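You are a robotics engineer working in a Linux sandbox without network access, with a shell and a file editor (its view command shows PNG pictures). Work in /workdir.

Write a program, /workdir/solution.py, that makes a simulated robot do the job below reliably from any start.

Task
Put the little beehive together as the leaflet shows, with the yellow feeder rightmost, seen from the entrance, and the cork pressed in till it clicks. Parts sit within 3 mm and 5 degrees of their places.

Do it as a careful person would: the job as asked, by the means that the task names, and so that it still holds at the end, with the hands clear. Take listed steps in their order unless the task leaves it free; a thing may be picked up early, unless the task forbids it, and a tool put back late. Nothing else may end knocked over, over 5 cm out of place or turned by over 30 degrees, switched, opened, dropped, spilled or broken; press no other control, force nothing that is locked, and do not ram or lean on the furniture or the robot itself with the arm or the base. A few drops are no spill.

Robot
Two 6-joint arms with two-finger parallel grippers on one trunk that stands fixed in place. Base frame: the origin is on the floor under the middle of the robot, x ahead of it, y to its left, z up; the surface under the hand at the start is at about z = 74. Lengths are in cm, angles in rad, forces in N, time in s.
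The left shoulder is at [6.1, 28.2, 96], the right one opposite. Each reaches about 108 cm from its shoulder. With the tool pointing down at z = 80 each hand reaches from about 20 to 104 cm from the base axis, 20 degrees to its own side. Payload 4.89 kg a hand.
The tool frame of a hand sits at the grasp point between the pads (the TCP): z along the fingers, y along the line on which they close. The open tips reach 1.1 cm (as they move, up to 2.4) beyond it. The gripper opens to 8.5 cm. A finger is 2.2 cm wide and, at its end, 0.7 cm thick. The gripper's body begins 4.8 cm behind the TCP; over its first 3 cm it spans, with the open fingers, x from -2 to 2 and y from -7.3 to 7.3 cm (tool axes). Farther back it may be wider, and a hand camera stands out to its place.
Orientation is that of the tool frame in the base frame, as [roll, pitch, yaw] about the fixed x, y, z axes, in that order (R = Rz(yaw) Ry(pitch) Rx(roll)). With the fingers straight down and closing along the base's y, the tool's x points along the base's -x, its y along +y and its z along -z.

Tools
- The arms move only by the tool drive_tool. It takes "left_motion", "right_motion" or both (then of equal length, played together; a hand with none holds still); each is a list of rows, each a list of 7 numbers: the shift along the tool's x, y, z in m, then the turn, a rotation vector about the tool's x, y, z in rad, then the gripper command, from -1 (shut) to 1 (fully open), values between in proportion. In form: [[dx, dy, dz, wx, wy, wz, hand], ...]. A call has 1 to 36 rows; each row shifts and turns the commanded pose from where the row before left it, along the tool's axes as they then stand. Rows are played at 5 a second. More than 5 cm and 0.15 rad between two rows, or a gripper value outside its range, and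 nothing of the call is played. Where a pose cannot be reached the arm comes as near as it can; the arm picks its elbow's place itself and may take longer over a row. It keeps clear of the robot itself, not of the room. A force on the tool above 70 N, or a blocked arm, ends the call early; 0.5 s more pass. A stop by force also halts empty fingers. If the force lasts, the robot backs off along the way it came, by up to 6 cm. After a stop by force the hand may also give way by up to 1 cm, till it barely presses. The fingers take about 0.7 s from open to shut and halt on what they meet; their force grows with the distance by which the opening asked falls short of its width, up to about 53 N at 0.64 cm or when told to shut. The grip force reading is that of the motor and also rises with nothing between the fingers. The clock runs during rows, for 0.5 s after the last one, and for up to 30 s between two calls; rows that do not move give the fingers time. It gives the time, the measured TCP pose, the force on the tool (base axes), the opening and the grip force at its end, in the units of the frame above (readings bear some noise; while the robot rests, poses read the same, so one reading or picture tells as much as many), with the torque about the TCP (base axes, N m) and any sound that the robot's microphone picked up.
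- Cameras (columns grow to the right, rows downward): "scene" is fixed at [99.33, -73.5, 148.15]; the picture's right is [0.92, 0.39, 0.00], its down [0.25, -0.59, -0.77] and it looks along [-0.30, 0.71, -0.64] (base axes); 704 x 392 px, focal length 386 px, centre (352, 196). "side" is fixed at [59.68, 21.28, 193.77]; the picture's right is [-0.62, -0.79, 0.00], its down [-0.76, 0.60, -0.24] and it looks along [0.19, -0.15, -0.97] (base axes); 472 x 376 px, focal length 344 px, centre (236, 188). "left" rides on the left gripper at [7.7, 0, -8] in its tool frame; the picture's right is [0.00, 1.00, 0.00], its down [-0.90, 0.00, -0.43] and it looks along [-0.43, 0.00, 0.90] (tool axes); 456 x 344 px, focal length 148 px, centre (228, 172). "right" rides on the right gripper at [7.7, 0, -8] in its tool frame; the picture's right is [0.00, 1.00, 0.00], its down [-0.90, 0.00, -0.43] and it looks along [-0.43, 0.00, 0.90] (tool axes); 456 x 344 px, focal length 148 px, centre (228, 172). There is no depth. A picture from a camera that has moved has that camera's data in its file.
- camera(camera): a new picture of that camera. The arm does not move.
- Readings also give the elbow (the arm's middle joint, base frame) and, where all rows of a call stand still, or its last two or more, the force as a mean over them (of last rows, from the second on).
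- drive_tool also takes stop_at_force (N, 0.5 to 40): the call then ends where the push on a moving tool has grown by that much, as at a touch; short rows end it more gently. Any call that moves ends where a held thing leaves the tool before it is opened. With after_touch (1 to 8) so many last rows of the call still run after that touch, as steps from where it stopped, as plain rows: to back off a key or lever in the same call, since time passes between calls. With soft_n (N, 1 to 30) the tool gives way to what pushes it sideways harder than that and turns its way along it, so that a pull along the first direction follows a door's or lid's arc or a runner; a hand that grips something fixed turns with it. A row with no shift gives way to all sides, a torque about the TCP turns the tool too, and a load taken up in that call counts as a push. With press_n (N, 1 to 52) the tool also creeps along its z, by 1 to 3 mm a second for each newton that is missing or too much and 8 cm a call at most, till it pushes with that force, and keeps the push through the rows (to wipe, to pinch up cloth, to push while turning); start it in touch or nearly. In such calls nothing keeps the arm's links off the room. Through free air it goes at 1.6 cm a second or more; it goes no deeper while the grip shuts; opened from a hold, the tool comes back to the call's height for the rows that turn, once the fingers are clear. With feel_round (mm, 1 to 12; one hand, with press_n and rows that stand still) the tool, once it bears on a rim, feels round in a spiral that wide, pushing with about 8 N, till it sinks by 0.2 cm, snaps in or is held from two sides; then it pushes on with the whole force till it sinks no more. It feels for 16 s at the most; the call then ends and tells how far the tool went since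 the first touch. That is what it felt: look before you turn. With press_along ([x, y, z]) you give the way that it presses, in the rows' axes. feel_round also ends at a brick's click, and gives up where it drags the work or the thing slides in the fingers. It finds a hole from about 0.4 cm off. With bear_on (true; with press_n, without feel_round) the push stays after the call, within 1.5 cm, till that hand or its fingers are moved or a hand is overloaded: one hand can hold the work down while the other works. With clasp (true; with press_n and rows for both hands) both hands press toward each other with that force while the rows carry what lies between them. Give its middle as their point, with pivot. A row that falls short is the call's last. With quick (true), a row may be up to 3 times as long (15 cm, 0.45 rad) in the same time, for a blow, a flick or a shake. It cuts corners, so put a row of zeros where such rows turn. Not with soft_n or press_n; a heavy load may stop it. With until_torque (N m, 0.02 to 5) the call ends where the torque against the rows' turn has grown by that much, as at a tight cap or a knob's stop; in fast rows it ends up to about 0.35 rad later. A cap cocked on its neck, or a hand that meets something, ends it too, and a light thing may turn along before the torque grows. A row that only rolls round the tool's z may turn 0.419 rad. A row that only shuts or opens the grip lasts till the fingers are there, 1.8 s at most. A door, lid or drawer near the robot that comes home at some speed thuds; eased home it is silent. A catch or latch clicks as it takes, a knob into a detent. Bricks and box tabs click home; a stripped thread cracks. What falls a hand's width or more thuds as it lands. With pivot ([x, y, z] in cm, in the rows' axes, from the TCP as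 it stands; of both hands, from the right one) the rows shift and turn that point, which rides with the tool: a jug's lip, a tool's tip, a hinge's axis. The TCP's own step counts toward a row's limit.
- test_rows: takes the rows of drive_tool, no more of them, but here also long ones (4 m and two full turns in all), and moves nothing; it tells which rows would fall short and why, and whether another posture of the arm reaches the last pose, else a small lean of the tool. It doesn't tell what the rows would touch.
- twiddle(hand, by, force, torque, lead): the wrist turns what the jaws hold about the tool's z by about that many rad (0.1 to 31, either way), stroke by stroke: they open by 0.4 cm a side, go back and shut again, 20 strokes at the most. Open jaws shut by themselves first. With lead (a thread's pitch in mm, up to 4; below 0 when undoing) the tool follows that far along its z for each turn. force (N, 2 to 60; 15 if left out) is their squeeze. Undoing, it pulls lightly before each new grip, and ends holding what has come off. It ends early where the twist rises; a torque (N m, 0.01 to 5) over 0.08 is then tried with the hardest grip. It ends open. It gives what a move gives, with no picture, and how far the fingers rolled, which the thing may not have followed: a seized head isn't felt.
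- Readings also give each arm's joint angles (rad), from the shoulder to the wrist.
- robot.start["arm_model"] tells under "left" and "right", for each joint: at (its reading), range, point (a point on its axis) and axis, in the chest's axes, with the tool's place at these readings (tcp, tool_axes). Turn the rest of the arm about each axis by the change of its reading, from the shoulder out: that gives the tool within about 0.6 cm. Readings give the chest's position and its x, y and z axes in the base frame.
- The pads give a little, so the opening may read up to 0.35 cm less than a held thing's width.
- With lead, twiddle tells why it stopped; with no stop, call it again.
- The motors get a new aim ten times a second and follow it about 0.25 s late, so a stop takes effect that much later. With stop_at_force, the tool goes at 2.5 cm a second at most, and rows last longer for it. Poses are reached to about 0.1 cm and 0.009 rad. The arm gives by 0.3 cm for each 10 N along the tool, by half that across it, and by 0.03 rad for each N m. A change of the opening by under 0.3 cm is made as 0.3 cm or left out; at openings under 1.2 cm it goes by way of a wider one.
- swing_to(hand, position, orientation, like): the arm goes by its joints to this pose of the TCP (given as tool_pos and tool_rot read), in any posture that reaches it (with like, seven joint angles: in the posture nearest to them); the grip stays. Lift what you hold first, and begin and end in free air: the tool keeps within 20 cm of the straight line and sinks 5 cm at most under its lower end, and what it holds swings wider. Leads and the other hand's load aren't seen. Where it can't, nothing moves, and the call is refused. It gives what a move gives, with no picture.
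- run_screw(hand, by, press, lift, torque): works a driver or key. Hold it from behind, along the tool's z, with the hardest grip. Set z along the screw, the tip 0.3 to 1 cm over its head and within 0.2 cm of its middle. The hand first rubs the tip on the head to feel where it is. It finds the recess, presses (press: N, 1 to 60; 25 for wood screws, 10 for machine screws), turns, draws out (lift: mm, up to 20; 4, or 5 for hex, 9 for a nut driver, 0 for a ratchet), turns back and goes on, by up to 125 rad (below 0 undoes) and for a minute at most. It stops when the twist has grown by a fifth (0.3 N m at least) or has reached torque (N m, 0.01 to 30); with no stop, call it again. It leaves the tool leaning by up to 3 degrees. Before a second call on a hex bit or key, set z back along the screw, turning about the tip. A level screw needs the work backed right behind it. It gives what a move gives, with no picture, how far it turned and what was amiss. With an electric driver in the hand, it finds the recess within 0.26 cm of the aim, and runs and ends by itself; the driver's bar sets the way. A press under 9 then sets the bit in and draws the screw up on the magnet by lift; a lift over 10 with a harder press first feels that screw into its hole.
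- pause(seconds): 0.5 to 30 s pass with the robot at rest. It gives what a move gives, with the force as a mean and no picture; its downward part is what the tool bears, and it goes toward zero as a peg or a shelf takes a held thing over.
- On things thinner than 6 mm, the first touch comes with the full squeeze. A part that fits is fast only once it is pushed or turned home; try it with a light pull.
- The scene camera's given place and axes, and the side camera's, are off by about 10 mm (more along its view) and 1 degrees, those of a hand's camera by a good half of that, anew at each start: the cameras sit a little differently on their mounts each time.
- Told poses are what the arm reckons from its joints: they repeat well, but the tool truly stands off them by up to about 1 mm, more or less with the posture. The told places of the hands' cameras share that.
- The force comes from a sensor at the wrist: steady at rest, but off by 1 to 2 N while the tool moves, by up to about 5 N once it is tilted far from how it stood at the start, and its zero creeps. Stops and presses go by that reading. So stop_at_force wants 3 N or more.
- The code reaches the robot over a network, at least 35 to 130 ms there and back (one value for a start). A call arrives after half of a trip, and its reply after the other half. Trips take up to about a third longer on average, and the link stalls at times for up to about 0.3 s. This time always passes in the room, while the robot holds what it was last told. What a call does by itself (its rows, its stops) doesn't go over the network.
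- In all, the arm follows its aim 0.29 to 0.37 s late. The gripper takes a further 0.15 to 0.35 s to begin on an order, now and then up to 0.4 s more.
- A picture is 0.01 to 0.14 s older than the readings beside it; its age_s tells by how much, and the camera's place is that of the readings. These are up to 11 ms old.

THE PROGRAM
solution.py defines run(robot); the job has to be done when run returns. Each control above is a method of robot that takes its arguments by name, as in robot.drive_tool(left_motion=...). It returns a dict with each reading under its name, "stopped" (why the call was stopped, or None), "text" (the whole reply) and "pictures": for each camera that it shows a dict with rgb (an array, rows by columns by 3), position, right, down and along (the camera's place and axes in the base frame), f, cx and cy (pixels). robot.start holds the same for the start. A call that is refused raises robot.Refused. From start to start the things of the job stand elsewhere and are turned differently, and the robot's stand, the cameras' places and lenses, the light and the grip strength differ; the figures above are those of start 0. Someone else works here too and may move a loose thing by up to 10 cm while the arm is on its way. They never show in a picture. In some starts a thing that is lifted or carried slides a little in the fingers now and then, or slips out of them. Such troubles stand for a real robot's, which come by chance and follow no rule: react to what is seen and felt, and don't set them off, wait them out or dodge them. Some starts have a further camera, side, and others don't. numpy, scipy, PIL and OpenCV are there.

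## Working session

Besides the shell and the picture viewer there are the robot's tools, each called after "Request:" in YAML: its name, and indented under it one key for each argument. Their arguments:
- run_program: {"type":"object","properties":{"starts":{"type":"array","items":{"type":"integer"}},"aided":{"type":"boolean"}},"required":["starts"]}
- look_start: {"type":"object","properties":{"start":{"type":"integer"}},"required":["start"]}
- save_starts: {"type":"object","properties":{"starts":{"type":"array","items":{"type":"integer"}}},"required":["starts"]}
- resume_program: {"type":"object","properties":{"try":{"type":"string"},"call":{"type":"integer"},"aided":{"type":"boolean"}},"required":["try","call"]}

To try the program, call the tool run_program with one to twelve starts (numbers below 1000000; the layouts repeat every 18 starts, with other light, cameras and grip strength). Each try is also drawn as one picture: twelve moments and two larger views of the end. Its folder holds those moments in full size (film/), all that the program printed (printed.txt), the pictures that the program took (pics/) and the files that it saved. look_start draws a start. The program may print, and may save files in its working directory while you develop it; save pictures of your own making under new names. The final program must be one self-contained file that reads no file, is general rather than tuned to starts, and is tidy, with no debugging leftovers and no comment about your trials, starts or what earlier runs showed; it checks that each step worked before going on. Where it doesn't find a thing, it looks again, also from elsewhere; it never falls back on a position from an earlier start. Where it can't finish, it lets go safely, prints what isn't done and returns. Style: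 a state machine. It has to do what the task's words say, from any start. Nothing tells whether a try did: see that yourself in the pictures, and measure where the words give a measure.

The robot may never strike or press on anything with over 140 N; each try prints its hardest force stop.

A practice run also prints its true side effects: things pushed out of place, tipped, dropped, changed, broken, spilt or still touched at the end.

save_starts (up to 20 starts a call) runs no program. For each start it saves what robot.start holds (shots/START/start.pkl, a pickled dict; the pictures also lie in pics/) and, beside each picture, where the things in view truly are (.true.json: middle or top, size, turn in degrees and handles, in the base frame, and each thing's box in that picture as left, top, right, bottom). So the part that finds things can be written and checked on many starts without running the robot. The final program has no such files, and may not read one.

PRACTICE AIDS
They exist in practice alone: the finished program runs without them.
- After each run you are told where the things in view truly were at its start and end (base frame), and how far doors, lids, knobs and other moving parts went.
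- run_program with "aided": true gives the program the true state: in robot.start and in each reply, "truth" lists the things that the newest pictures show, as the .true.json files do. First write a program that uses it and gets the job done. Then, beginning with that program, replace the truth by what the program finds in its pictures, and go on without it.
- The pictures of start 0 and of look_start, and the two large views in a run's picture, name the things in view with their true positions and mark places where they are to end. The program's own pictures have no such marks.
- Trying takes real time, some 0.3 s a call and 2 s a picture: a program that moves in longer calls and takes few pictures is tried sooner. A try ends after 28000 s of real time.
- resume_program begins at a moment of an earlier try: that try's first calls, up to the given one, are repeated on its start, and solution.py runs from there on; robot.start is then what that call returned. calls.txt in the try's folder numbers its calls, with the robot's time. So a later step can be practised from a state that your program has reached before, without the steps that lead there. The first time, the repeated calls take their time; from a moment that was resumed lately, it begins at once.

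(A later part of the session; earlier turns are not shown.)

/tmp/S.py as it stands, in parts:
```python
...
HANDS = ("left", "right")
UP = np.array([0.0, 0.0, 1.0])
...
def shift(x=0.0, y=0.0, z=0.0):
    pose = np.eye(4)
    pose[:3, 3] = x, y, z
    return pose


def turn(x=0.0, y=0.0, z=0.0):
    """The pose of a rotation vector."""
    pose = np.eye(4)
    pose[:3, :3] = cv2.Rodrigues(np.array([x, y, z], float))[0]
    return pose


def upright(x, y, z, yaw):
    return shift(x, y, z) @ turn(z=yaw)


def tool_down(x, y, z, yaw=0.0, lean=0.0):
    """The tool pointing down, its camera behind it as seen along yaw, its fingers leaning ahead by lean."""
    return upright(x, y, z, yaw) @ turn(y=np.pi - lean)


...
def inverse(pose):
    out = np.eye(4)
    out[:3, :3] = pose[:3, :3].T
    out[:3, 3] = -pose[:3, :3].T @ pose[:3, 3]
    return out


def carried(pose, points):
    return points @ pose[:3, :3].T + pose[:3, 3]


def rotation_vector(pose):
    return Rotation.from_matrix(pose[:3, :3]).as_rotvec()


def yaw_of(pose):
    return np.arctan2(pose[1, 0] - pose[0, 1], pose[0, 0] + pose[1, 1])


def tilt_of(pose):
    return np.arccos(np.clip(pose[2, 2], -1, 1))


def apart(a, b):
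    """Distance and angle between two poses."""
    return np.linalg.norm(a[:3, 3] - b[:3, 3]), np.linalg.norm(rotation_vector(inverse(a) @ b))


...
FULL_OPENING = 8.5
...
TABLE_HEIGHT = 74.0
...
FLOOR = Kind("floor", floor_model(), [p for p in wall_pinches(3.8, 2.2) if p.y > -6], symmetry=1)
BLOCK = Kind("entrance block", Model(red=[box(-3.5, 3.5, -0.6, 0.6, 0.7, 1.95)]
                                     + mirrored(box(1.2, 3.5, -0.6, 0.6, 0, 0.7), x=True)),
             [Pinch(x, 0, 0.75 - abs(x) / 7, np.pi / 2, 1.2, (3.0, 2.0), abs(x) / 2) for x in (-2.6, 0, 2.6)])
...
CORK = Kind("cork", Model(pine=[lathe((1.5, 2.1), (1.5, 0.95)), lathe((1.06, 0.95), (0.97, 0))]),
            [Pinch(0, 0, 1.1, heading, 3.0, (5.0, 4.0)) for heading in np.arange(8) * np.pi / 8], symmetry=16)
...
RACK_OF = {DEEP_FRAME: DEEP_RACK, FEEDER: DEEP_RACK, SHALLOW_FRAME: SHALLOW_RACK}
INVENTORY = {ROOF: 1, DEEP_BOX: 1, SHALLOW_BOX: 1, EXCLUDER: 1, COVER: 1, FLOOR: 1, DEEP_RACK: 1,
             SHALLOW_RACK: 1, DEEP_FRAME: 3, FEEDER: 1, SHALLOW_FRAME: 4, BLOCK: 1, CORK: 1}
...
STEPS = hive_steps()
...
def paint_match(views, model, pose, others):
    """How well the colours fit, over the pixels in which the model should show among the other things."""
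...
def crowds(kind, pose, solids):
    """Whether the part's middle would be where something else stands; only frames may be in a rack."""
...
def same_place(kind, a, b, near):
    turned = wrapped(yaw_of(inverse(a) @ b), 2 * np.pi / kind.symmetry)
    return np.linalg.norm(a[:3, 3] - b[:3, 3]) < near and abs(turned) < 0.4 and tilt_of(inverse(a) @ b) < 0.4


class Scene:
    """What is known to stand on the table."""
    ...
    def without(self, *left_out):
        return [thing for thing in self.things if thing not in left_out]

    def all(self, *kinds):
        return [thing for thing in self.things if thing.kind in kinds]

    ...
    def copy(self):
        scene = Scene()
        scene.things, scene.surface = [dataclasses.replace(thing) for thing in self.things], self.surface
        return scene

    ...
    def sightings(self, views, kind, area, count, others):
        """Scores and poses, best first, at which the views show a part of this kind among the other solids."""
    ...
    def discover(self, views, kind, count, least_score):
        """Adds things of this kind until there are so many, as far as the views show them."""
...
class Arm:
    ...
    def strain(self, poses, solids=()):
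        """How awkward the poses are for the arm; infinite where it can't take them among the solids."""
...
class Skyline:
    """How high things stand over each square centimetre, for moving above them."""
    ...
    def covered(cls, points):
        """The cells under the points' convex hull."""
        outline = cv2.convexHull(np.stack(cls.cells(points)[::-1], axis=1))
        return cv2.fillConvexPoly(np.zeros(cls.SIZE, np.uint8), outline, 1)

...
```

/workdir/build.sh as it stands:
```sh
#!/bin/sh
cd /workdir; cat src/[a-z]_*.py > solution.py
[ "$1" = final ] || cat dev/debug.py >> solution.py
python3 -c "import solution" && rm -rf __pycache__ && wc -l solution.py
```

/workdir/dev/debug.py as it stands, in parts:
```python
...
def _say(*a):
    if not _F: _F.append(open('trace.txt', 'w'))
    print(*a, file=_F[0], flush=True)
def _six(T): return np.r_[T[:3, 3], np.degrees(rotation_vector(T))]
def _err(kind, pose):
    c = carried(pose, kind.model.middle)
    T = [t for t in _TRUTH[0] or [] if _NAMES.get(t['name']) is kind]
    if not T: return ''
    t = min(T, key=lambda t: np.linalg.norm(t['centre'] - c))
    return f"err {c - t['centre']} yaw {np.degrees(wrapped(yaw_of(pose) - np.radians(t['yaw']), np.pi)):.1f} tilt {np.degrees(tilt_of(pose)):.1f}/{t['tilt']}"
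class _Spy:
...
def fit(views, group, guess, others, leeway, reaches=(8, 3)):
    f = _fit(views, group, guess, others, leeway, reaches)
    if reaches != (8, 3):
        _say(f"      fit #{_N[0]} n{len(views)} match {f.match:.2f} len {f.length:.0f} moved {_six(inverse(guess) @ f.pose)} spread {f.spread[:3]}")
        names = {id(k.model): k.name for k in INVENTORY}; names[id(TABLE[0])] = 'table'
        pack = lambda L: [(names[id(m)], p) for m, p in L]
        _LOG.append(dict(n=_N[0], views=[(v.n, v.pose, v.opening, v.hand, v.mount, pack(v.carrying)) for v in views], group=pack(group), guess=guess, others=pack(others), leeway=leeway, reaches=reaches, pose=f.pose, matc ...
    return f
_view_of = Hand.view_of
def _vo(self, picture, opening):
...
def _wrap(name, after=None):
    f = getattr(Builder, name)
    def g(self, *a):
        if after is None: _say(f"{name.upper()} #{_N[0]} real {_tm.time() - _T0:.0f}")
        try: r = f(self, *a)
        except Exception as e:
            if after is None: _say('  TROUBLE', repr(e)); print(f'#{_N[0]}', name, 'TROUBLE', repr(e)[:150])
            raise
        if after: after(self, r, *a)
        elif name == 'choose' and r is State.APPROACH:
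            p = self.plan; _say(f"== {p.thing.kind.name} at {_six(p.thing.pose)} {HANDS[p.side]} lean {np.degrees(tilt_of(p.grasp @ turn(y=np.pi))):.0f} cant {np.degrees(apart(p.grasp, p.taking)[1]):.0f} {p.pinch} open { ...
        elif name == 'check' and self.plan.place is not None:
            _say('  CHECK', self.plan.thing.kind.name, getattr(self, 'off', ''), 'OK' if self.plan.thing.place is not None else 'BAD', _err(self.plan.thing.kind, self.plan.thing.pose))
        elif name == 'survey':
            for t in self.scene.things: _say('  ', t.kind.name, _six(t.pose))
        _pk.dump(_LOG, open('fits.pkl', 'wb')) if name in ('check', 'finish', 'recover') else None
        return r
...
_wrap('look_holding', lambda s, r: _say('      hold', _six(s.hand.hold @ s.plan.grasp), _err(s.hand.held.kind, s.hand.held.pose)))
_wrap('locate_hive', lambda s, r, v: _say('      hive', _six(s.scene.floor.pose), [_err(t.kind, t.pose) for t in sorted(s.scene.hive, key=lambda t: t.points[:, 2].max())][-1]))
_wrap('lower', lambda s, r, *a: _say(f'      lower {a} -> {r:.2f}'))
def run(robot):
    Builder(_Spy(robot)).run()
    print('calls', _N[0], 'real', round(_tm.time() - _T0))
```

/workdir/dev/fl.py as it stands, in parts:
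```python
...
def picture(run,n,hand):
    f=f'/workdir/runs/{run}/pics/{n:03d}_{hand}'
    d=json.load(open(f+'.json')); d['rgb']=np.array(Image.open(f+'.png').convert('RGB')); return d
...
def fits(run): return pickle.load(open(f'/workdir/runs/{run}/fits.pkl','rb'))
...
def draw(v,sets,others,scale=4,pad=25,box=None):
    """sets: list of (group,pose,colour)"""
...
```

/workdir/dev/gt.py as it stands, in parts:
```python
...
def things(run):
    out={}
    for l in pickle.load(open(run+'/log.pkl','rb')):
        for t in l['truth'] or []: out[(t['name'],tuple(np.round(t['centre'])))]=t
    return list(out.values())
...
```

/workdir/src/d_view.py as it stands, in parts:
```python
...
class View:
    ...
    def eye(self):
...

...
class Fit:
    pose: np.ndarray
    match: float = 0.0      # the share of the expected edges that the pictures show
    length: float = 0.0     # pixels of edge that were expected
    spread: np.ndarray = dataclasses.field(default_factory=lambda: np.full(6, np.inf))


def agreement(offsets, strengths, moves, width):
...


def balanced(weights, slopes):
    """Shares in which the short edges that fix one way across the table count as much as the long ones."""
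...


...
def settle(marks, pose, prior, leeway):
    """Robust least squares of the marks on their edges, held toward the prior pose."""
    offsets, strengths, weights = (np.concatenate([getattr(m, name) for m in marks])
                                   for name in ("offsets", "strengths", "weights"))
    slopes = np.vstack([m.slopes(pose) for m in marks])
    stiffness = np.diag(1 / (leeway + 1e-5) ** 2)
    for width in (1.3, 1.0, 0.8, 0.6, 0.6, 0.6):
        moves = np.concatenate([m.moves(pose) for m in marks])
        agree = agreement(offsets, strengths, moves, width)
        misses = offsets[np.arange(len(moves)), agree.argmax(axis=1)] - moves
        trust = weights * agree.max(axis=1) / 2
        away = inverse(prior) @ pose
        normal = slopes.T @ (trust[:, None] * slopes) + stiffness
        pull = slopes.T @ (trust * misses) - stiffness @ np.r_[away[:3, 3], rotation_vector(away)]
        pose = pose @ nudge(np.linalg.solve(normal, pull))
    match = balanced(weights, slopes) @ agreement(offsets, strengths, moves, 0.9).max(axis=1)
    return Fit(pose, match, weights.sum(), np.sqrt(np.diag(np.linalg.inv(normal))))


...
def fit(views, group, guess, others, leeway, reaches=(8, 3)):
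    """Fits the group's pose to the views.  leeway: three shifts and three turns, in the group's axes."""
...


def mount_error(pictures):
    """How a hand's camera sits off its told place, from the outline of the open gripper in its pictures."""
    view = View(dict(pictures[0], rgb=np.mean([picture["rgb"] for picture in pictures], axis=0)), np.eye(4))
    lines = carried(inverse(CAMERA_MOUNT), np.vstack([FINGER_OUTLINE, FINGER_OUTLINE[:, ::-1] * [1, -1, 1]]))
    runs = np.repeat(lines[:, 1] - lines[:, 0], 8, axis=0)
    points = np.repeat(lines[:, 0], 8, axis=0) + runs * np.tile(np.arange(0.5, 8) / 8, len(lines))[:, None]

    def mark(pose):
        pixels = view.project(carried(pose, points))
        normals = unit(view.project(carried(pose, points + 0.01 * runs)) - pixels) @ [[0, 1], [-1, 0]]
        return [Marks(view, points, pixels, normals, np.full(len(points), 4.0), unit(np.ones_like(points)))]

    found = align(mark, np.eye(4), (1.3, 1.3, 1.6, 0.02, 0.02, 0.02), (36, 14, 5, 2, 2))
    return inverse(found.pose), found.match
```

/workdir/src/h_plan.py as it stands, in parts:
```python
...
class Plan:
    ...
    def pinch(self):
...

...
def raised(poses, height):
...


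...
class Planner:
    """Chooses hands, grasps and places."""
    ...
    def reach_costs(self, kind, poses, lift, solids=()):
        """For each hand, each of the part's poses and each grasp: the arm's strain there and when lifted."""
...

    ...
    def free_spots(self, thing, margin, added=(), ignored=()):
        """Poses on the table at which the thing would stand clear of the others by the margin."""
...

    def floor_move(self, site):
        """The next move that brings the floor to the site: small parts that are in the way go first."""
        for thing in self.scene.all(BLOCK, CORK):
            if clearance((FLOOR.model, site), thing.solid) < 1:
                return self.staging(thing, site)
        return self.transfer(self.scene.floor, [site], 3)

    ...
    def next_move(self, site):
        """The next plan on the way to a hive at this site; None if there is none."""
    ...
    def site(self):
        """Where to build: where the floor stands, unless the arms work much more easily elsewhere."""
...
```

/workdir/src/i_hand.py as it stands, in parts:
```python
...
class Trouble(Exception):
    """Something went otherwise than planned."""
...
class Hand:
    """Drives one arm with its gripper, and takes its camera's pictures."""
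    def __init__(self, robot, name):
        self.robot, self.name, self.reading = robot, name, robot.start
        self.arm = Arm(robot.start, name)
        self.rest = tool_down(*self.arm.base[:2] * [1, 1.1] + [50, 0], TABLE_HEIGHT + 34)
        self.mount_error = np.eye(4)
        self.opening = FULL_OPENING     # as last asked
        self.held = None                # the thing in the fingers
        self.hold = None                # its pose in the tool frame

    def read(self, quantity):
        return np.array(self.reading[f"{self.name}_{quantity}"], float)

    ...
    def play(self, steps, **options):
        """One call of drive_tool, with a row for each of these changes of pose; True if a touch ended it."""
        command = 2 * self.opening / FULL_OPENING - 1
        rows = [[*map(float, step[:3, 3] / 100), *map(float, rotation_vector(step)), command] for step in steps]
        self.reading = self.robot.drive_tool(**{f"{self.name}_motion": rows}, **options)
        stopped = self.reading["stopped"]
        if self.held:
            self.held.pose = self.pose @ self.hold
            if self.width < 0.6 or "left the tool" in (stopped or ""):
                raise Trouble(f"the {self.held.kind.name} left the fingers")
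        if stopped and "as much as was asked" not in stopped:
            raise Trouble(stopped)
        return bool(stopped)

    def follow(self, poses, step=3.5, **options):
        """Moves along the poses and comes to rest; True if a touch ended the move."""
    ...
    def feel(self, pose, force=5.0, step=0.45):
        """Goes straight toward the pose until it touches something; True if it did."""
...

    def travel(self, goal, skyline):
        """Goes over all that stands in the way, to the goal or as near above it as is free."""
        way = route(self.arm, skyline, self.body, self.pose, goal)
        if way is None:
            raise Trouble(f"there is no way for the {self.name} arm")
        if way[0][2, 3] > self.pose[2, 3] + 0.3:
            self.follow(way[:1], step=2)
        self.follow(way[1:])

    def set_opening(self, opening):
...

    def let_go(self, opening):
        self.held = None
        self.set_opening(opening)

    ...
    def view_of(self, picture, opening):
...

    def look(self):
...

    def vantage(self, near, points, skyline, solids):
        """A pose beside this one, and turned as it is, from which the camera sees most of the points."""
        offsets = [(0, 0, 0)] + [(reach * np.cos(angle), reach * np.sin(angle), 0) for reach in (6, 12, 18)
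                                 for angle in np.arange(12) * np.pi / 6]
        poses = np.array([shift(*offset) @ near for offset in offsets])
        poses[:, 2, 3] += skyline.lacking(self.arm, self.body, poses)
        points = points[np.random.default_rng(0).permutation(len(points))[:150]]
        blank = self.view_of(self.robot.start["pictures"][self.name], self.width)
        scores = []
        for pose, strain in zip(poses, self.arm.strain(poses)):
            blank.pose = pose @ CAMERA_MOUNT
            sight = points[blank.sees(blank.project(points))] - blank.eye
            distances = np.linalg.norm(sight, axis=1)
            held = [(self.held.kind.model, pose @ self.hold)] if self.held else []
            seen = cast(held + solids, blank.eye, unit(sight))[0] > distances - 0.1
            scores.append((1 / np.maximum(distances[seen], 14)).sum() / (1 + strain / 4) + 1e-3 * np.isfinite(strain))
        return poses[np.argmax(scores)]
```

```bash
cd /workdir
python - <<'EOF'
s=open('src/d_view.py').read()
s=s.replace('''def mount_error(pictures):''','''def track(views, group, guess, others, tight, wide):
    """A fit within the tight leeway, unless the views clearly show that the group has moved farther."""
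    near, far = fit(views, group, guess, others, tight, (3, 2)), fit(views, group, guess, others, wide, (14, 5, 2))
    return far if far.match > near.match + 0.1 else near


def mount_error(pictures):''')
s=s.replace('''    length: float = 0.0     # pixels of edge that were expected
    spread: np.ndarray = dataclasses.field(default_factory=lambda: np.full(6, np.inf))
''','')
s=s.replace('''    match = balanced(weights, slopes) @ agreement(offsets, strengths, moves, 0.9).max(axis=1)
    return Fit(pose, match, weights.sum(), np.sqrt(np.diag(np.linalg.inv(normal))))''','''    return Fit(pose, balanced(weights, slopes) @ agreement(offsets, strengths, moves, 0.9).max(axis=1))''')
open('src/d_view.py','w').write(s)

s=open('src/h_plan.py').read()
s=s.replace('''    def floor_move(self, site):''','''    def put_down(self, plan):
        """The plan, changed so that the hand sets what it holds on a free spot nearby; None if it reaches none."""
        thing = plan.thing
        for margin in (4.5, 2.5, 1.5):
            if spots := self.free_spots(thing, margin):
                spots = sorted(spots, key=lambda spot: np.linalg.norm(spot[:2, 3] - thing.pose[:2, 3]))[:600:3]
                costs = self.reach_costs(thing.kind, spots, 3, self.scene.solids(thing))[plan.side, :, plan.number]
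                if np.isfinite(costs.min()):
                    return dataclasses.replace(plan, goal=spots[costs.argmin()], place=None)
        return None

    def floor_move(self, site):''')
open('src/h_plan.py','w').write(s)

s=open('src/i_hand.py').read()
s=s.replace('''        self.hold = None                # its pose in the tool frame
''','''        self.hold = None                # its pose in the tool frame
        self.clicked = False            # whether a click was heard since it last took something
''')
s=s.replace('''        stopped = self.reading["stopped"]
''','''        stopped = self.reading["stopped"]
        self.clicked |= "click" in self.reading["text"]
''')
s=s.replace('''    def travel(self, goal, skyline):''','''    def rise(self, skyline):
        """Goes straight up until the hand and what it holds are over all that stands round them."""
        lacking = skyline.lacking(self.arm, self.body, self.pose[None])[0]
        if lacking > 0.2 and self.feel(raised(self.pose, lacking), force=14):
            raise Trouble(f"the {self.name} hand is caught")

    def travel(self, goal, skyline):''')
s=s.replace('''    def let_go(self, opening):''','''    def take(self, thing, hold):
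        self.held, self.hold, self.clicked = thing, hold, False

    def let_go(self, opening):''')
s=s.replace('''    def vantage(self, near, points, skyline, solids):
        """A pose beside this one, and turned as it is, from which the camera sees most of the points."""
        offsets = [(0, 0, 0)] + [(reach * np.cos(angle), reach * np.sin(angle), 0) for reach in (6, 12, 18)
                                 for angle in np.arange(12) * np.pi / 6]
''','''    def vantage(self, near, points, skyline, solids):
        """A pose beside this one, and turned as it is, from which the camera sees most of the points."""
        offsets = [(reach * np.cos(angle), reach * np.sin(angle), 0) for reach in (6, 12, 18)
                   for angle in np.arange(12) * np.pi / 6]
''')
open('src/i_hand.py','w').write(s)
EOF
cat > src/j_machine.py <<'EOF'


# -------------------------------------------------------------------------------- state machine

TOUR = ((72, 8, 0.0), (88, 8, 0.2), (88, 56, 0.2), (72, 56, 0.0))    # x, y and lean of the left hand's viewpoints
SURE_SCORE, FAIR_SCORE = 0.95, 0.8
GOOD_MATCH, LEAST_MATCH = 0.55, 0.35
MOST_ATTEMPTS = 12      # at one step
SEAT_FORCE, CORK_FORCE = 5.0, 52.0
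NUDGES = 0.14 * np.array([(0, 0), (1, 0), (-1, 0), (0, 1), (0, -1), (2, 0), (-2, 0), (1, 1), (-1, -1), (1, -1),
                          (-1, 1), (0, 2), (0, -2), (3, 0), (-3, 0)])     # along and across a part that won't go in


class State(enum.Enum):
    SURVEY = enum.auto()        # look over the table and find the parts
    SEARCH = enum.auto()        # look again, from elsewhere, for what is missing
    CHOOSE = enum.auto()        # choose the next part, hand, grasp and goal
    APPROACH = enum.auto()      # go over the part and see where it stands now
    GRASP = enum.auto()
    CARRY = enum.auto()
    SEAT = enum.auto()          # lower the part into its place in the hive
    SET_DOWN = enum.auto()      # lower it onto the table
    PRESS = enum.auto()         # push the cork home
    CHECK = enum.auto()         # see whether the part sits where it should
    RECOVER = enum.auto()       # take stock after trouble
    FINISH = enum.auto()
    DONE = enum.auto()


def levelled(thing):
    """The thing's pose, set upright on its support if it is nearly so, and the leeway for fitting it from there."""
    height = thing.pose[2, 3] - TABLE_HEIGHT
    level = min(thing.kind.levels, key=lambda each: abs(each - height))
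    if abs(level - height) > 0.45 or tilt_of(thing.pose) > 0.08:
        return thing.pose, (0.5, 0.5, 0.1, 0.02, 0.02, 0.1)
    give = (0.15, 0.03, 0.02) if thing.kind in RACK_OF else (0.08, 0.005, 0.005)
    return upright(*thing.pose[:2, 3], TABLE_HEIGHT + level, yaw_of(thing.pose)), (0.8, 0.8, *give, 0.1)


def misfit(thing, goal):
    """How far the thing's middle is off its goal sideways, and by how much it stands proud where it is highest."""
    off = thing.points - carried(goal, thing.kind.model.points)
    return np.linalg.norm(off[:, :2].mean(axis=0)), off[:, 2].max()


class Builder:
    """Builds the hive.  Each state is a method that returns the next state."""

    def __init__(self, robot):
        self.hands = [Hand(robot, name) for name in HANDS]
        self.scene = Scene()
        self.planner = Planner([hand.arm for hand in self.hands], self.scene)
        self.site = None        # where the hive is to stand
        self.plan = None
        self.attempts = 0       # since the hive last grew
        self.problem = None

    def run(self):
        state = State.SURVEY
        while state is not State.DONE:
            try:
                state = getattr(self, state.name.lower())()
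            except (Trouble, self.hands[0].robot.Refused) as trouble:
                self.problem, self.attempts = str(trouble), self.attempts + 1
                state = State.DONE if state is State.FINISH else State.RECOVER

    @property
    def hand(self):
        return self.hands[self.plan.side]

    @property
    def goal(self):
        return self.plan.goal if self.plan.place is None else self.scene.floor.pose @ self.plan.place

    @property
    def skyline(self):
        return Skyline(self.scene.without(*(hand.held for hand in self.hands)))

    def missing(self):
        return [kind for kind, count in INVENTORY.items() if kind.pinches and len(self.scene.all(kind)) < count]

    def take_turn(self, hand):
        """Sends the other hand out of this one's way."""
        for other in self.hands:
            if other is not hand and apart(other.pose, other.rest)[0] > 2:
                other.travel(other.rest, self.skyline)

    # ---- seeing

    def locate(self, thing, views):
        """Updates a loose thing's pose from close views; False if they don't show it."""
        model, others = thing.kind.model, self.scene.solids(thing)
        guess, leeway = levelled(thing)
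        found = fit(views, [(model, np.eye(4))], guess, others, leeway, (12, 5, 2))
        if found.match < GOOD_MATCH:
            x, y = thing.pose[:2, 3]
            twins = [twin.solid for twin in self.scene.all(thing.kind) if twin is not thing]
            for _, pose in self.scene.sightings(views, thing.kind, (x - 14, x + 14, y - 14, y + 14), 1, others)[:2]:
                other = fit(views, [(model, np.eye(4))], pose, others, leeway, (5, 2))
                if other.match > max(found.match + 0.1, GOOD_MATCH) and not crowds(thing.kind, other.pose, twins):
                    found = other
        if found.match < LEAST_MATCH or found.match + paint_match(views, model, found.pose, others) < 0.75:
            return False
        thing.pose = found.pose
        return True

    def look_holding(self):
        """Takes a picture, and sees in it how the part now sits in the fingers."""
        hand, thing, view = self.hand, self.hand.held, self.hand.look()
        slide = 0.03 if thing.kind in (BLOCK, CORK) else 0.1
        found = track([view], [(thing.kind.model, hand.hold)], hand.pose, self.scene.solids(thing),
                      (slide, 0.05, slide, slide / 6, slide / 6, 0.008), (0.4, 0.08, 0.8, 0.04, 0.12, 0.02))
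        if found.match < LEAST_MATCH:
            raise Trouble(f"the {thing.kind.name} isn't seen in the fingers")
        thing.pose = found.pose @ hand.hold
        hand.hold = inverse(hand.pose) @ thing.pose
        view.carrying = [thing.solid]
        return view

    def locate_hive(self, views, give=0.1):
        """Updates the hive's pose from close views of its top tiers; it is expected to be off by about give."""
        hive = sorted(self.scene.hive, key=lambda thing: -thing.points[:, 2].max())
        top = [thing for thing in hive if thing.points[:, 2].max() > hive[0].points[:, 2].max() - 9]
        others = self.scene.solids(*top, *(hand.held for hand in self.hands))
        middle = shift(z=hive[0].points[:, 2].max() - TABLE_HEIGHT)
        group = [(thing.kind.model, inverse(middle) @ thing.place) for thing in top]
        guess = upright(*self.scene.floor.pose[:3, 3], yaw_of(self.scene.floor.pose)) @ middle
        found = track(views, group, guess, others, (give, give, give / 3, 0.001, 0.001, give / 10),
                      (0.8, 0.8, 0.1, 0.001, 0.001, 0.08))
        if found.match < LEAST_MATCH:
            raise Trouble("the hive isn't seen where it stood")
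        for thing in hive:
            thing.pose = found.pose @ inverse(middle) @ thing.place

    def line_up(self, give=0.1):
        self.locate_hive([self.look_holding()], give)

    def go_beside(self, pose, things):
        """Brings the hand to a place beside this pose from which it has a good view of the things' top."""
        points = np.vstack([thing.points for thing in things])
        points = points[points[:, 2] > points[:, 2].max() - 3]
        solids = [thing.solid for thing in self.scene.hive]
        self.hand.travel(self.hand.vantage(pose, points, self.skyline, solids), self.skyline)

    # ---- states

    def survey(self):
        views = []
        for hand, offset in zip(self.hands, (0, -64)):
            hand.set_opening(FULL_OPENING)
            pictures = [hand.picture()]
            self.take_turn(hand)
            for x, y, lean in TOUR if offset == 0 else TOUR[::-1]:
                hand.follow([tool_down(x, y + offset, TABLE_HEIGHT + 26.5, 0, lean)], step=4.5)
                pictures.append(hand.picture())
            hand.mount_error = mount_error(pictures)[0]
            views += [hand.view_of(picture, FULL_OPENING) for picture in pictures]
        for kind, count in INVENTORY.items():
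            self.scene.discover(views, kind, count, SURE_SCORE if kind.pinches else FAIR_SCORE)
        return State.SEARCH if self.missing() else State.CHOOSE

    def search(self):
        x, y = self.plan.thing.pose[:2, 3] if self.plan else (80, 0)
        spots = [(x - 10, y), (x - 4, y + 12), (x - 4, y - 12)]
        spots += [(x, y) for y in (50, 30, 10, -10, -30, -50) for x in (68, 90)]
        views = []
        for number, (x, y) in enumerate(spots):
            hand = self.hands[int(y < 0)]
            poses = np.array([tool_down(x - back, y, TABLE_HEIGHT + 22, 0, 0.25) for back in range(0, 40, 4)])
            poses[:, 2, 3] += self.skyline.lacking(hand.arm, hand.body, poses)
            self.take_turn(hand)
            hand.travel(poses[np.argmin(hand.arm.strain(poses))], self.skyline)
            hand.set_opening(FULL_OPENING)
            views.append(hand.look())
            for kind in self.missing() if number % 3 == 2 else ():
                self.scene.discover(views, kind, INVENTORY[kind], SURE_SCORE if number < len(spots) - 1 else FAIR_SCORE)
            if not self.missing():
                return State.CHOOSE
        self.problem = "not found: " + ", ".join(kind.name for kind in self.missing())
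        return State.FINISH

    def choose(self):
        if len(self.scene.hive) > len(STEPS) or self.attempts > MOST_ATTEMPTS:
            return State.FINISH
        if self.site is None:
            self.scene.surface = Skyline.covered(np.vstack([thing.points for thing in self.scene.things]))
            self.site = self.planner.site()
        floor = self.scene.floor
        if floor.place is None and same_place(FLOOR, floor.pose, self.site, 1.5):
            floor.place = np.eye(4)
        plan = self.planner.next_move(self.site)
        if plan is None:
            self.problem = "no grasp and no way were found for the next part"
            return State.FINISH
        self.plan, self.attempts = plan, self.attempts + 1
        return State.APPROACH

    def approach(self):
        hand, thing, planned = self.hand, self.plan.thing, self.plan.thing.pose
        self.take_turn(hand)
        hand.travel(raised(thing.pose @ self.plan.taking, 3), self.skyline)
        hand.set_opening(self.plan.opening)
        if not self.locate(thing, [hand.look()]):
            self.scene.things.remove(thing)
            return State.SEARCH
        return State.GRASP if same_place(thing.kind, planned, thing.pose, 1.0) else State.CHOOSE

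    def grasp(self):
        hand, plan, thing = self.hand, self.plan, self.plan.thing
        above, aim = hand.pose, thing.pose @ plan.taking
        hand.follow([raised(aim, above[2, 3] - aim[2, 3])])
        touched = hand.feel(aim, force=4) and hand.pose[2, 3] > aim[2, 3] + 0.3
        if touched or not self.locate(thing, [hand.look()]) or apart(aim, thing.pose @ plan.taking)[0] > 0.7:
            raise Trouble(f"the {thing.kind.name} wasn't between the fingers")
        if apart(hand.pose, thing.pose @ plan.taking)[0] > 0.2:
            hand.feel(thing.pose @ plan.taking, force=4)
        off = inverse(hand.pose) @ thing.pose @ plan.taking
        hand.set_opening(0)
        if abs(hand.width - plan.pinch.width + 0.1) > 0.35:
            raise Trouble(f"the fingers didn't shut on the {thing.kind.name}")
        hand.take(thing, shift(off[0, 3], 0, off[2, 3]) @ turn(y=rotation_vector(off)[1]) @ inverse(plan.grasp))
        hand.rise(self.skyline)
        self.look_holding()
        return State.CARRY

    def carry(self):
        hand = self.hand
        if self.plan.place is not None:
            self.go_beside(self.goal @ inverse(hand.hold), self.scene.hive)
            self.line_up(give=0.3)
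        hand.travel(self.goal @ inverse(hand.hold), self.skyline)
        return State.SET_DOWN if self.plan.place is None else State.SEAT

    def lower(self, height, nudge=(0, 0)):
        """Brings the held part over its goal, and down to this height over it or to a touch."""
        hand = self.hand
        aim = self.goal @ shift(*nudge) @ inverse(hand.hold)
        hand.feel(raised(aim, hand.pose[2, 3] - aim[2, 3]), SEAT_FORCE)
        slow = max(height, 1.0)
        if (hand.pose[2, 3] < aim[2, 3] + slow + 0.3 or not hand.feel(raised(aim, slow), SEAT_FORCE)) and height < slow:
            hand.feel(raised(aim, height), SEAT_FORCE, step=0.2)

    def seat(self):
        hand, thing = self.hand, self.plan.thing
        if thing.kind in RACK_OF:
            self.line_up()
            self.lower(2.8)
        around = list(NUDGES[:, ::-1] if thing.kind in RACK_OF else NUDGES)
        nudges, lowest = around.copy(), np.inf
        while nudges:
            nudge = nudges.pop(0)
            self.line_up()
            self.lower(-0.5, nudge)
            self.line_up()
            proud = misfit(thing, self.goal)[1]
            if proud < (0.8 if thing.kind is CORK else 0.3):
                hand.let_go(self.plan.release)
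                hand.feel(raised(hand.pose, 3), force=8)
                return State.PRESS if thing.kind is CORK else State.CHECK
            if proud < lowest - 0.5:
                nudges, lowest = [nudge + each for each in around[1:]], proud
            hand.feel(raised(hand.pose, 0.9), force=14)
        raise Trouble(f"the {thing.kind.name} doesn't go into its place")

    def set_down(self):
        hand = self.hand
        self.look_holding()
        self.lower(-0.5)
        hand.let_go(self.plan.release)
        hand.feel(raised(hand.pose, 3), force=8)
        if not self.locate(self.plan.thing, [hand.look()]):
            self.scene.things.remove(self.plan.thing)
            return State.SEARCH
        return State.CHOOSE

    def press(self):
        hand = self.hand
        hand.set_opening(0)
        hand.feel(self.goal @ shift(z=-0.5) @ self.plan.grasp, force=4, step=0.3)
        down = list(map(float, -UP @ hand.pose[:3, :3]))
        hand.play([np.eye(4)] * 15, press_n=CORK_FORCE, press_along=down)
        hand.follow([raised(hand.pose, 3)], step=1)
        return State.CHECK

    def check(self):
        hand, thing = self.hand, self.plan.thing
        thing.pose, views = self.goal, [hand.look()]
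        self.go_beside(raised(hand.pose, 2), [thing])
        views.append(hand.look())
        self.locate_hive(views)
        found = fit(views, [(thing.kind.model, np.eye(4))], self.goal, self.scene.solids(thing),
                    (0.6, 0.6, 0.8, 0.06, 0.06, 0.06 * (thing.kind is not CORK)), (10, 4, 2))
        thing.pose = found.pose
        aside, proud = misfit(thing, self.goal)
        if found.match > LEAST_MATCH and aside < 0.28 and proud < 0.35:
            thing.pose, thing.place, self.attempts = self.goal, self.plan.place, 0
        return State.CHOOSE

    def recover(self):
        if self.plan is None or self.attempts > MOST_ATTEMPTS:
            return State.FINISH
        hand, thing = self.hand, self.plan.thing
        self.planner.failed.append((thing, self.plan.number))
        if hand.held and hand.width > 0.6:
            hand.rise(self.skyline)
            self.plan = self.planner.put_down(self.plan) or self.plan
            return State.CARRY
        if hand.held:
            self.scene.things.remove(thing)
        hand.let_go(self.plan.opening)
        hand.rise(self.skyline)
        return State.SEARCH if self.missing() else State.CHOOSE

    def finish(self):
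        left = [kind.name for kind, _ in STEPS[max(len(self.scene.hive) - 1, 0):]]
        print(f"Not done ({self.problem}): {', '.join(left)}" if left else "The hive is built.")
        for hand in self.hands:
            if hand.held:
                hand.feel(raised(hand.pose, TABLE_HEIGHT - 0.5 - hand.held.points[:, 2].min()), SEAT_FORCE)
                hand.let_go(self.plan.release)
            hand.rise(self.skyline)
            hand.travel(hand.rest, self.skyline)
        return State.DONE


def run(robot):
    Builder(robot).run()
EOF
python - <<'EOF'
s=open('dev/debug.py').read()
s=s.replace(''' len {f.length:.0f} moved {_six(inverse(guess) @ f.pose)} spread {f.spread[:3]}")''',''' {reaches[0]} moved {_six(inverse(guess) @ f.pose)}")''')
s=s.replace('''        elif name == 'check' and self.plan.place is not None:
            _say('  CHECK', self.plan.thing.kind.name, getattr(self, 'off', ''), 'OK' if self.plan.thing.place is not None else 'BAD', _err(self.plan.thing.kind, self.plan.thing.pose))''','''        elif name == 'check':
            ok = self.plan.thing.place is not None
            _say('  CHECKED', self.plan.thing.kind.name, f"m {_LOG[-1]['match']:.2f}", _M[0], 'OK' if ok else 'BAD', _err(self.plan.thing.kind, self.plan.thing.pose))
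            if not ok: print(f'#{_N[0]}', 'check BAD', self.plan.thing.kind.name, _M[0])''')
s=s.replace('''_view_of = Hand.view_of''','''_misfit = misfit; _M = [None]
def misfit(thing, goal):
    r = _misfit(thing, goal); _M[0] = f"aside {r[0]:.2f} proud {r[1]:.2f}"; _say('      misfit', _M[0]); return r
_view_of = Hand.view_of''')
s=s.replace("def g(self, *a):","def g(self, *a, **k):").replace("r = f(self, *a)","r = f(self, *a, **k)")
s=s.replace("_wrap('locate_hive', lambda s, r, v:","_wrap('locate_hive', lambda s, r, *a:")
s=s.replace("_say(f'      lower {a} -> {r:.2f}')","_say('      lower', *a, f'-> {(s.hand.held.pose - s.goal)[2, 3]:.2f}')")
s=s.replace("if name in ('check', 'finish', 'recover')","if name in ('finish', 'recover')")
s=s.replace('''    Builder(_Spy(robot)).run()
''','''    try: Builder(_Spy(robot)).run()
    finally: _pk.dump(_LOG, open('fits.pkl', 'wb'))
''')
open('dev/debug.py','w').write(s)
EOF
./build.sh && python -c "import solution"
```

```text
1793 solution.py
```

Request:
run_program:
  starts: [0,20,28]
  aided: true

```text
start 0: the program ran to its end; ended at 852 s after 744 calls; force stops 0; side effects: none; picture: runs/010_start0/film.png
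truly, at the start (base frame, cm): hive floor middle [81.9, 9.7, 75.9], turned -85.0 degrees; entrance block middle [99.5, 5.3, 75.0], turned 68.0 degrees; deep hive box middle [96.0, 53.5, 79.8], turned 87.0 degrees; deep frame middle [68.6, 49.2, 80.5], turned -8.0 degrees; deep frame middle [77.2, 48.0, 80.5], turned -8.0 degrees; deep frame middle [81.4, 47.4, 80.5], turned -8.0 degrees; frame feeder middle [72.9, 48.6, 80.5], turned -8.0 degrees; queen excluder middle [72.3, 30.8, 75.5], turned 0.0 degrees; shallow hive box middle [94.8, -31.6, 78.2], turned 112.0 degrees; shallow frame middle [67.0, -32.8, 78.9], turned 12.0 degrees; shallow frame middle [71.2, -31.9, 78.9], turned 12.0 degrees; shallow frame middle [75.5, -31.0, 78.9], turned 12.0 degrees; shallow frame middle [95.6, -13.3, 77.3], turned 45.0 degrees; inner cover middle [93.3, 28.4, 75.5], turned -2.0 degrees; hive roof middle [72.4, -13.3, 76.7], turned 5.0 degrees; cork bung middle [89.0, -3.9, 75.1], turned 4.0 degrees
truly, at the end (base frame, cm): hive floor middle [82.0, 9.5, 75.9], turned -84.0 degrees; entrance block middle [77.2, 9.0, 76.2], turned 96.0 degrees; deep hive box middle [83.4, 9.8, 83.0], turned 96.0 degrees; deep frame middle [96.0, 43.5, 78.9], turned -90.0 degrees; deep frame middle [83.3, 14.5, 92.9], turned -84.0 degrees; deep frame middle [83.0, 14.9, 83.1], turned -84.0 degrees; frame feeder middle [72.9, 48.6, 80.5], turned -8.0 degrees; queen excluder middle [72.3, 30.8, 75.5], turned 0.0 degrees; shallow hive box middle [94.8, -31.6, 78.2], turned 112.0 degrees; shallow frame middle [67.0, -32.8, 78.9], turned 12.0 degrees; shallow frame middle [71.2, -31.9, 78.9], turned 12.0 degrees; shallow frame middle [75.5, -31.0, 78.9], turned 12.0 degrees; shallow frame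 middle [95.6, -13.3, 77.3], turned 45.0 degrees; inner cover middle [93.3, 28.4, 75.5], turned -2.0 degrees; hive roof middle [72.4, -13.3, 76.7], turned 5.0 degrees; cork bung middle [89.0, -3.9, 75.1], turned 4.0 degrees
#74 check BAD entrance block aside 0.18 proud 1.39
#153 check BAD deep frame aside 0.31 proud 0.27
#243 seat TROUBLE Trouble("the deep frame doesn't go into its place")
#341 seat TROUBLE Trouble("the deep frame doesn't go into its place")
#440 seat TROUBLE Trouble("the deep frame doesn't go into its place")
#539 seat TROUBLE Trouble("the deep frame doesn't go into its place")
#639 seat TROUBLE Trouble("the deep frame doesn't go into its place")
#739 seat TROUBLE Trouble("the deep frame doesn't go into its place")
Not done (the deep frame doesn't go into its place): deep frame, deep frame, deep frame, feeder, queen excluder, shallow box, shallow frame, shallow frame, shallow frame, shallow frame, inner cover, cork, roof
calls 744 real 768

start 20: the program ran to its end; ended at 993 s after 730 calls; force stops 0; side effects: none; picture: runs/010_start20/film.png
truly, at the start (base frame, cm): hive floor middle [80.5, 5.4, 75.9], turned 84.0 degrees; entrance block middle [63.2, -0.9, 75.0], turned -89.0 degrees; deep hive box middle [101.1, 49.0, 79.8], turned 103.0 degrees; deep frame middle [70.6, 43.7, 80.5], turned -20.0 degrees; deep frame middle [78.7, 40.8, 80.5], turned -20.0 degrees; deep frame middle [82.7, 39.3, 80.5], turned -20.0 degrees; frame feeder middle [74.6, 42.2, 80.5], turned -20.0 degrees; queen excluder middle [73.3, 24.0, 75.5], turned 0.0 degrees; shallow hive box middle [97.1, -35.0, 78.2], turned -151.0 degrees; shallow frame middle [68.1, -31.9, 78.9], turned -10.0 degrees; shallow frame middle [72.4,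 -32.6, 78.9], turned -10.0 degrees; shallow frame middle [76.6, -33.4, 78.9], turned -10.0 degrees; shallow frame middle [93.2, -16.9, 77.3], turned 144.0 degrees; inner cover middle [105.0, 18.4, 75.5], turned 2.0 degrees; hive roof middle [72.7, -14.8, 76.7], turned 3.0 degrees; cork bung middle [65.0, 12.0, 75.1], turned 175.0 degrees
truly, at the end (base frame, cm): hive floor middle [80.9, 5.3, 75.9], turned 84.0 degrees; entrance block middle [85.8, 4.7, 76.2], turned -96.0 degrees; deep hive box middle [79.1, 4.6, 83.3], turned 83.0 degrees; deep frame middle [79.4, 6.3, 83.4], turned -97.0 degrees; deep frame middle [78.6, -0.6, 83.6], turned -97.0 degrees; deep frame middle [78.9, 3.0, 83.5], turned -97.0 degrees; frame feeder middle [79.7, 9.9, 83.3], turned -97.0 degrees; queen excluder middle [79.2, 4.8, 90.1], turned -96.0 degrees; shallow hive box middle [79.3, 4.8, 95.2], turned -96.0 degrees; shallow frame middle [68.6, 16.2, 75.8], turned -138.0 degrees; shallow frame middle [72.4, -32.7, 78.9], turned -10.0 degrees; shallow frame middle [76.6, -33.4, 78.9], turned -10.0 degrees; shallow frame middle [89.9, -11.9, 77.3], turned 165.0 degrees; inner cover middle [105.0, 18.4, 75.5], turned 2.0 degrees; hive roof middle [72.7, -14.8, 76.7], turned 3.0 degrees; cork bung middle [64.1, 10.9, 75.2], turned 167.0 degrees
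#194 grasp TROUBLE Trouble('the feeder left the fingers')
#323 seat TROUBLE Trouble("the queen excluder doesn't go into its place")
#345 seat TROUBLE Trouble("the hive isn't seen where it stood")
#366 seat TROUBLE Trouble("the hive isn't seen where it stood")
#426 seat TROUBLE Trouble("the hive isn't seen where it stood")
#475 check BAD shallow box aside 0.65 proud 0.51
#603 seat TROUBLE Trouble("the shallow frame doesn't go into its place")
#719 seat TROUBLE Trouble("the shallow frame doesn't go into its place")
#727 search TROUBLE Trouble('there is no way for the right arm')
#729 search TROUBLE Trouble('there is no way for the right arm')
#729 search TROUBLE Trouble('there is no way for the right arm')
#729 search TROUBLE Trouble('there is no way for the right arm')
#729 search TROUBLE Trouble('there is no way for the right arm')
#729 search TROUBLE Trouble('there is no way for the right arm')
#729 search TROUBLE Trouble('there is no way for the right arm')
#729 search TROUBLE Trouble('there is no way for the right arm')
#729 search TROUBLE Trouble('there is no way for the right arm')
Not done (there is no way for the right arm): shallow frame, shallow frame, shallow frame, shallow frame, inner cover, cork, roof
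#730 finish TROUBLE Trouble('there is no way for the right arm')
calls 730 real 920

start 28: the program ran to its end; ended at 807 s after 486 calls; force stops 0; side effects: bh cover on the floor; bh cover is still touched; picture: runs/010_start28/film.png
truly, at the start (base frame, cm): hive floor middle [79.0, 0.3, 75.9], turned -92.0 degrees; entrance block middle [65.4, 1.9, 75.0], turned 78.0 degrees; deep hive box middle [96.2, 40.9, 79.8], turned 113.0 degrees; deep frame middle [65.6, 37.4, 80.5], turned 2.0 degrees; deep frame middle [74.1, 37.7, 80.5], turned 2.0 degrees; deep frame middle [78.4, 37.9, 80.5], turned 2.0 degrees; frame feeder middle [69.8, 37.5, 80.5], turned 2.0 degrees; queen excluder middle [73.5, 20.7, 75.5], turned 11.0 degrees; shallow hive box middle [98.7, -20.3, 78.2], turned -105.0 degrees; shallow frame middle [65.2, -35.5, 78.9], turned 2.0 degrees; shallow frame middle [74.2, -46.3, 77.3], turned -82.0 degrees; shallow frame middle [88.9, -41.0, 77.3], turned -139.0 degrees; shallow frame middle [78.1, -35.1, 78.9], turned 2.0 degrees; inner cover middle [98.6, 19.5, 75.5], turned -9.0 degrees; hive roof middle [74.5, -19.5, 76.7], turned 0.0 degrees; cork bung middle [102.0, -4.4, 75.1], turned 71.0 degrees
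truly, at the end (base frame, cm): hive floor middle [79.0, 0.3, 75.9], turned -92.0 degrees; entrance block middle [74.1, 0.4, 76.2], turned 88.0 degrees; deep hive box middle [80.5, 0.2, 83.0], turned 89.0 degrees; deep frame middle [80.7, 5.6, 83.1], turned -91.0 degrees; deep frame middle [80.5, 2.1, 83.1], turned -91.0 degrees; deep frame middle [80.4, -1.4, 83.1], turned -91.0 degrees; frame feeder middle [80.3, -5.0, 83.1], turned -92.0 degrees; queen excluder middle [80.6, 0.1, 89.8], turned -91.0 degrees; shallow hive box middle [80.7, 0.0, 94.9], turned -91.0 degrees; shallow frame middle [80.4, -5.2, 95.0], turned 89.0 degrees; shallow frame middle [80.6, 1.8, 95.0], turned -91.0 degrees; shallow frame middle [80.8, 5.3, 95.0], turned -92.0 degrees; shallow frame middle [80.5, -1.7, 95.0], turned 88.0 degrees; inner cover middle [2.6, -21.9, 6.3], turned -1.0 degrees; hive roof middle [74.5, -19.5, 76.7], turned 0.0 degrees; cork bung middle [77.8, 14.3, 75.5], turned 49.0 degrees
#44 check BAD entrance block aside 0.10 proud 0.59
#413 seat TROUBLE Trouble("the hive isn't seen where it stood")
#437 grasp TROUBLE Trouble("the cork wasn't between the fingers")
#445 grasp TROUBLE Trouble("the cork wasn't between the fingers")
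#453 grasp TROUBLE Trouble("the cork wasn't between the fingers")
#463 grasp TROUBLE Trouble("the fingers didn't shut on the cork")
#471 grasp TROUBLE Trouble("the cork wasn't between the fingers")
#481 grasp TROUBLE Trouble("the cork isn't seen in the fingers")
Not done (the cork isn't seen in the fingers): cork, roof
calls 486 real 636
```

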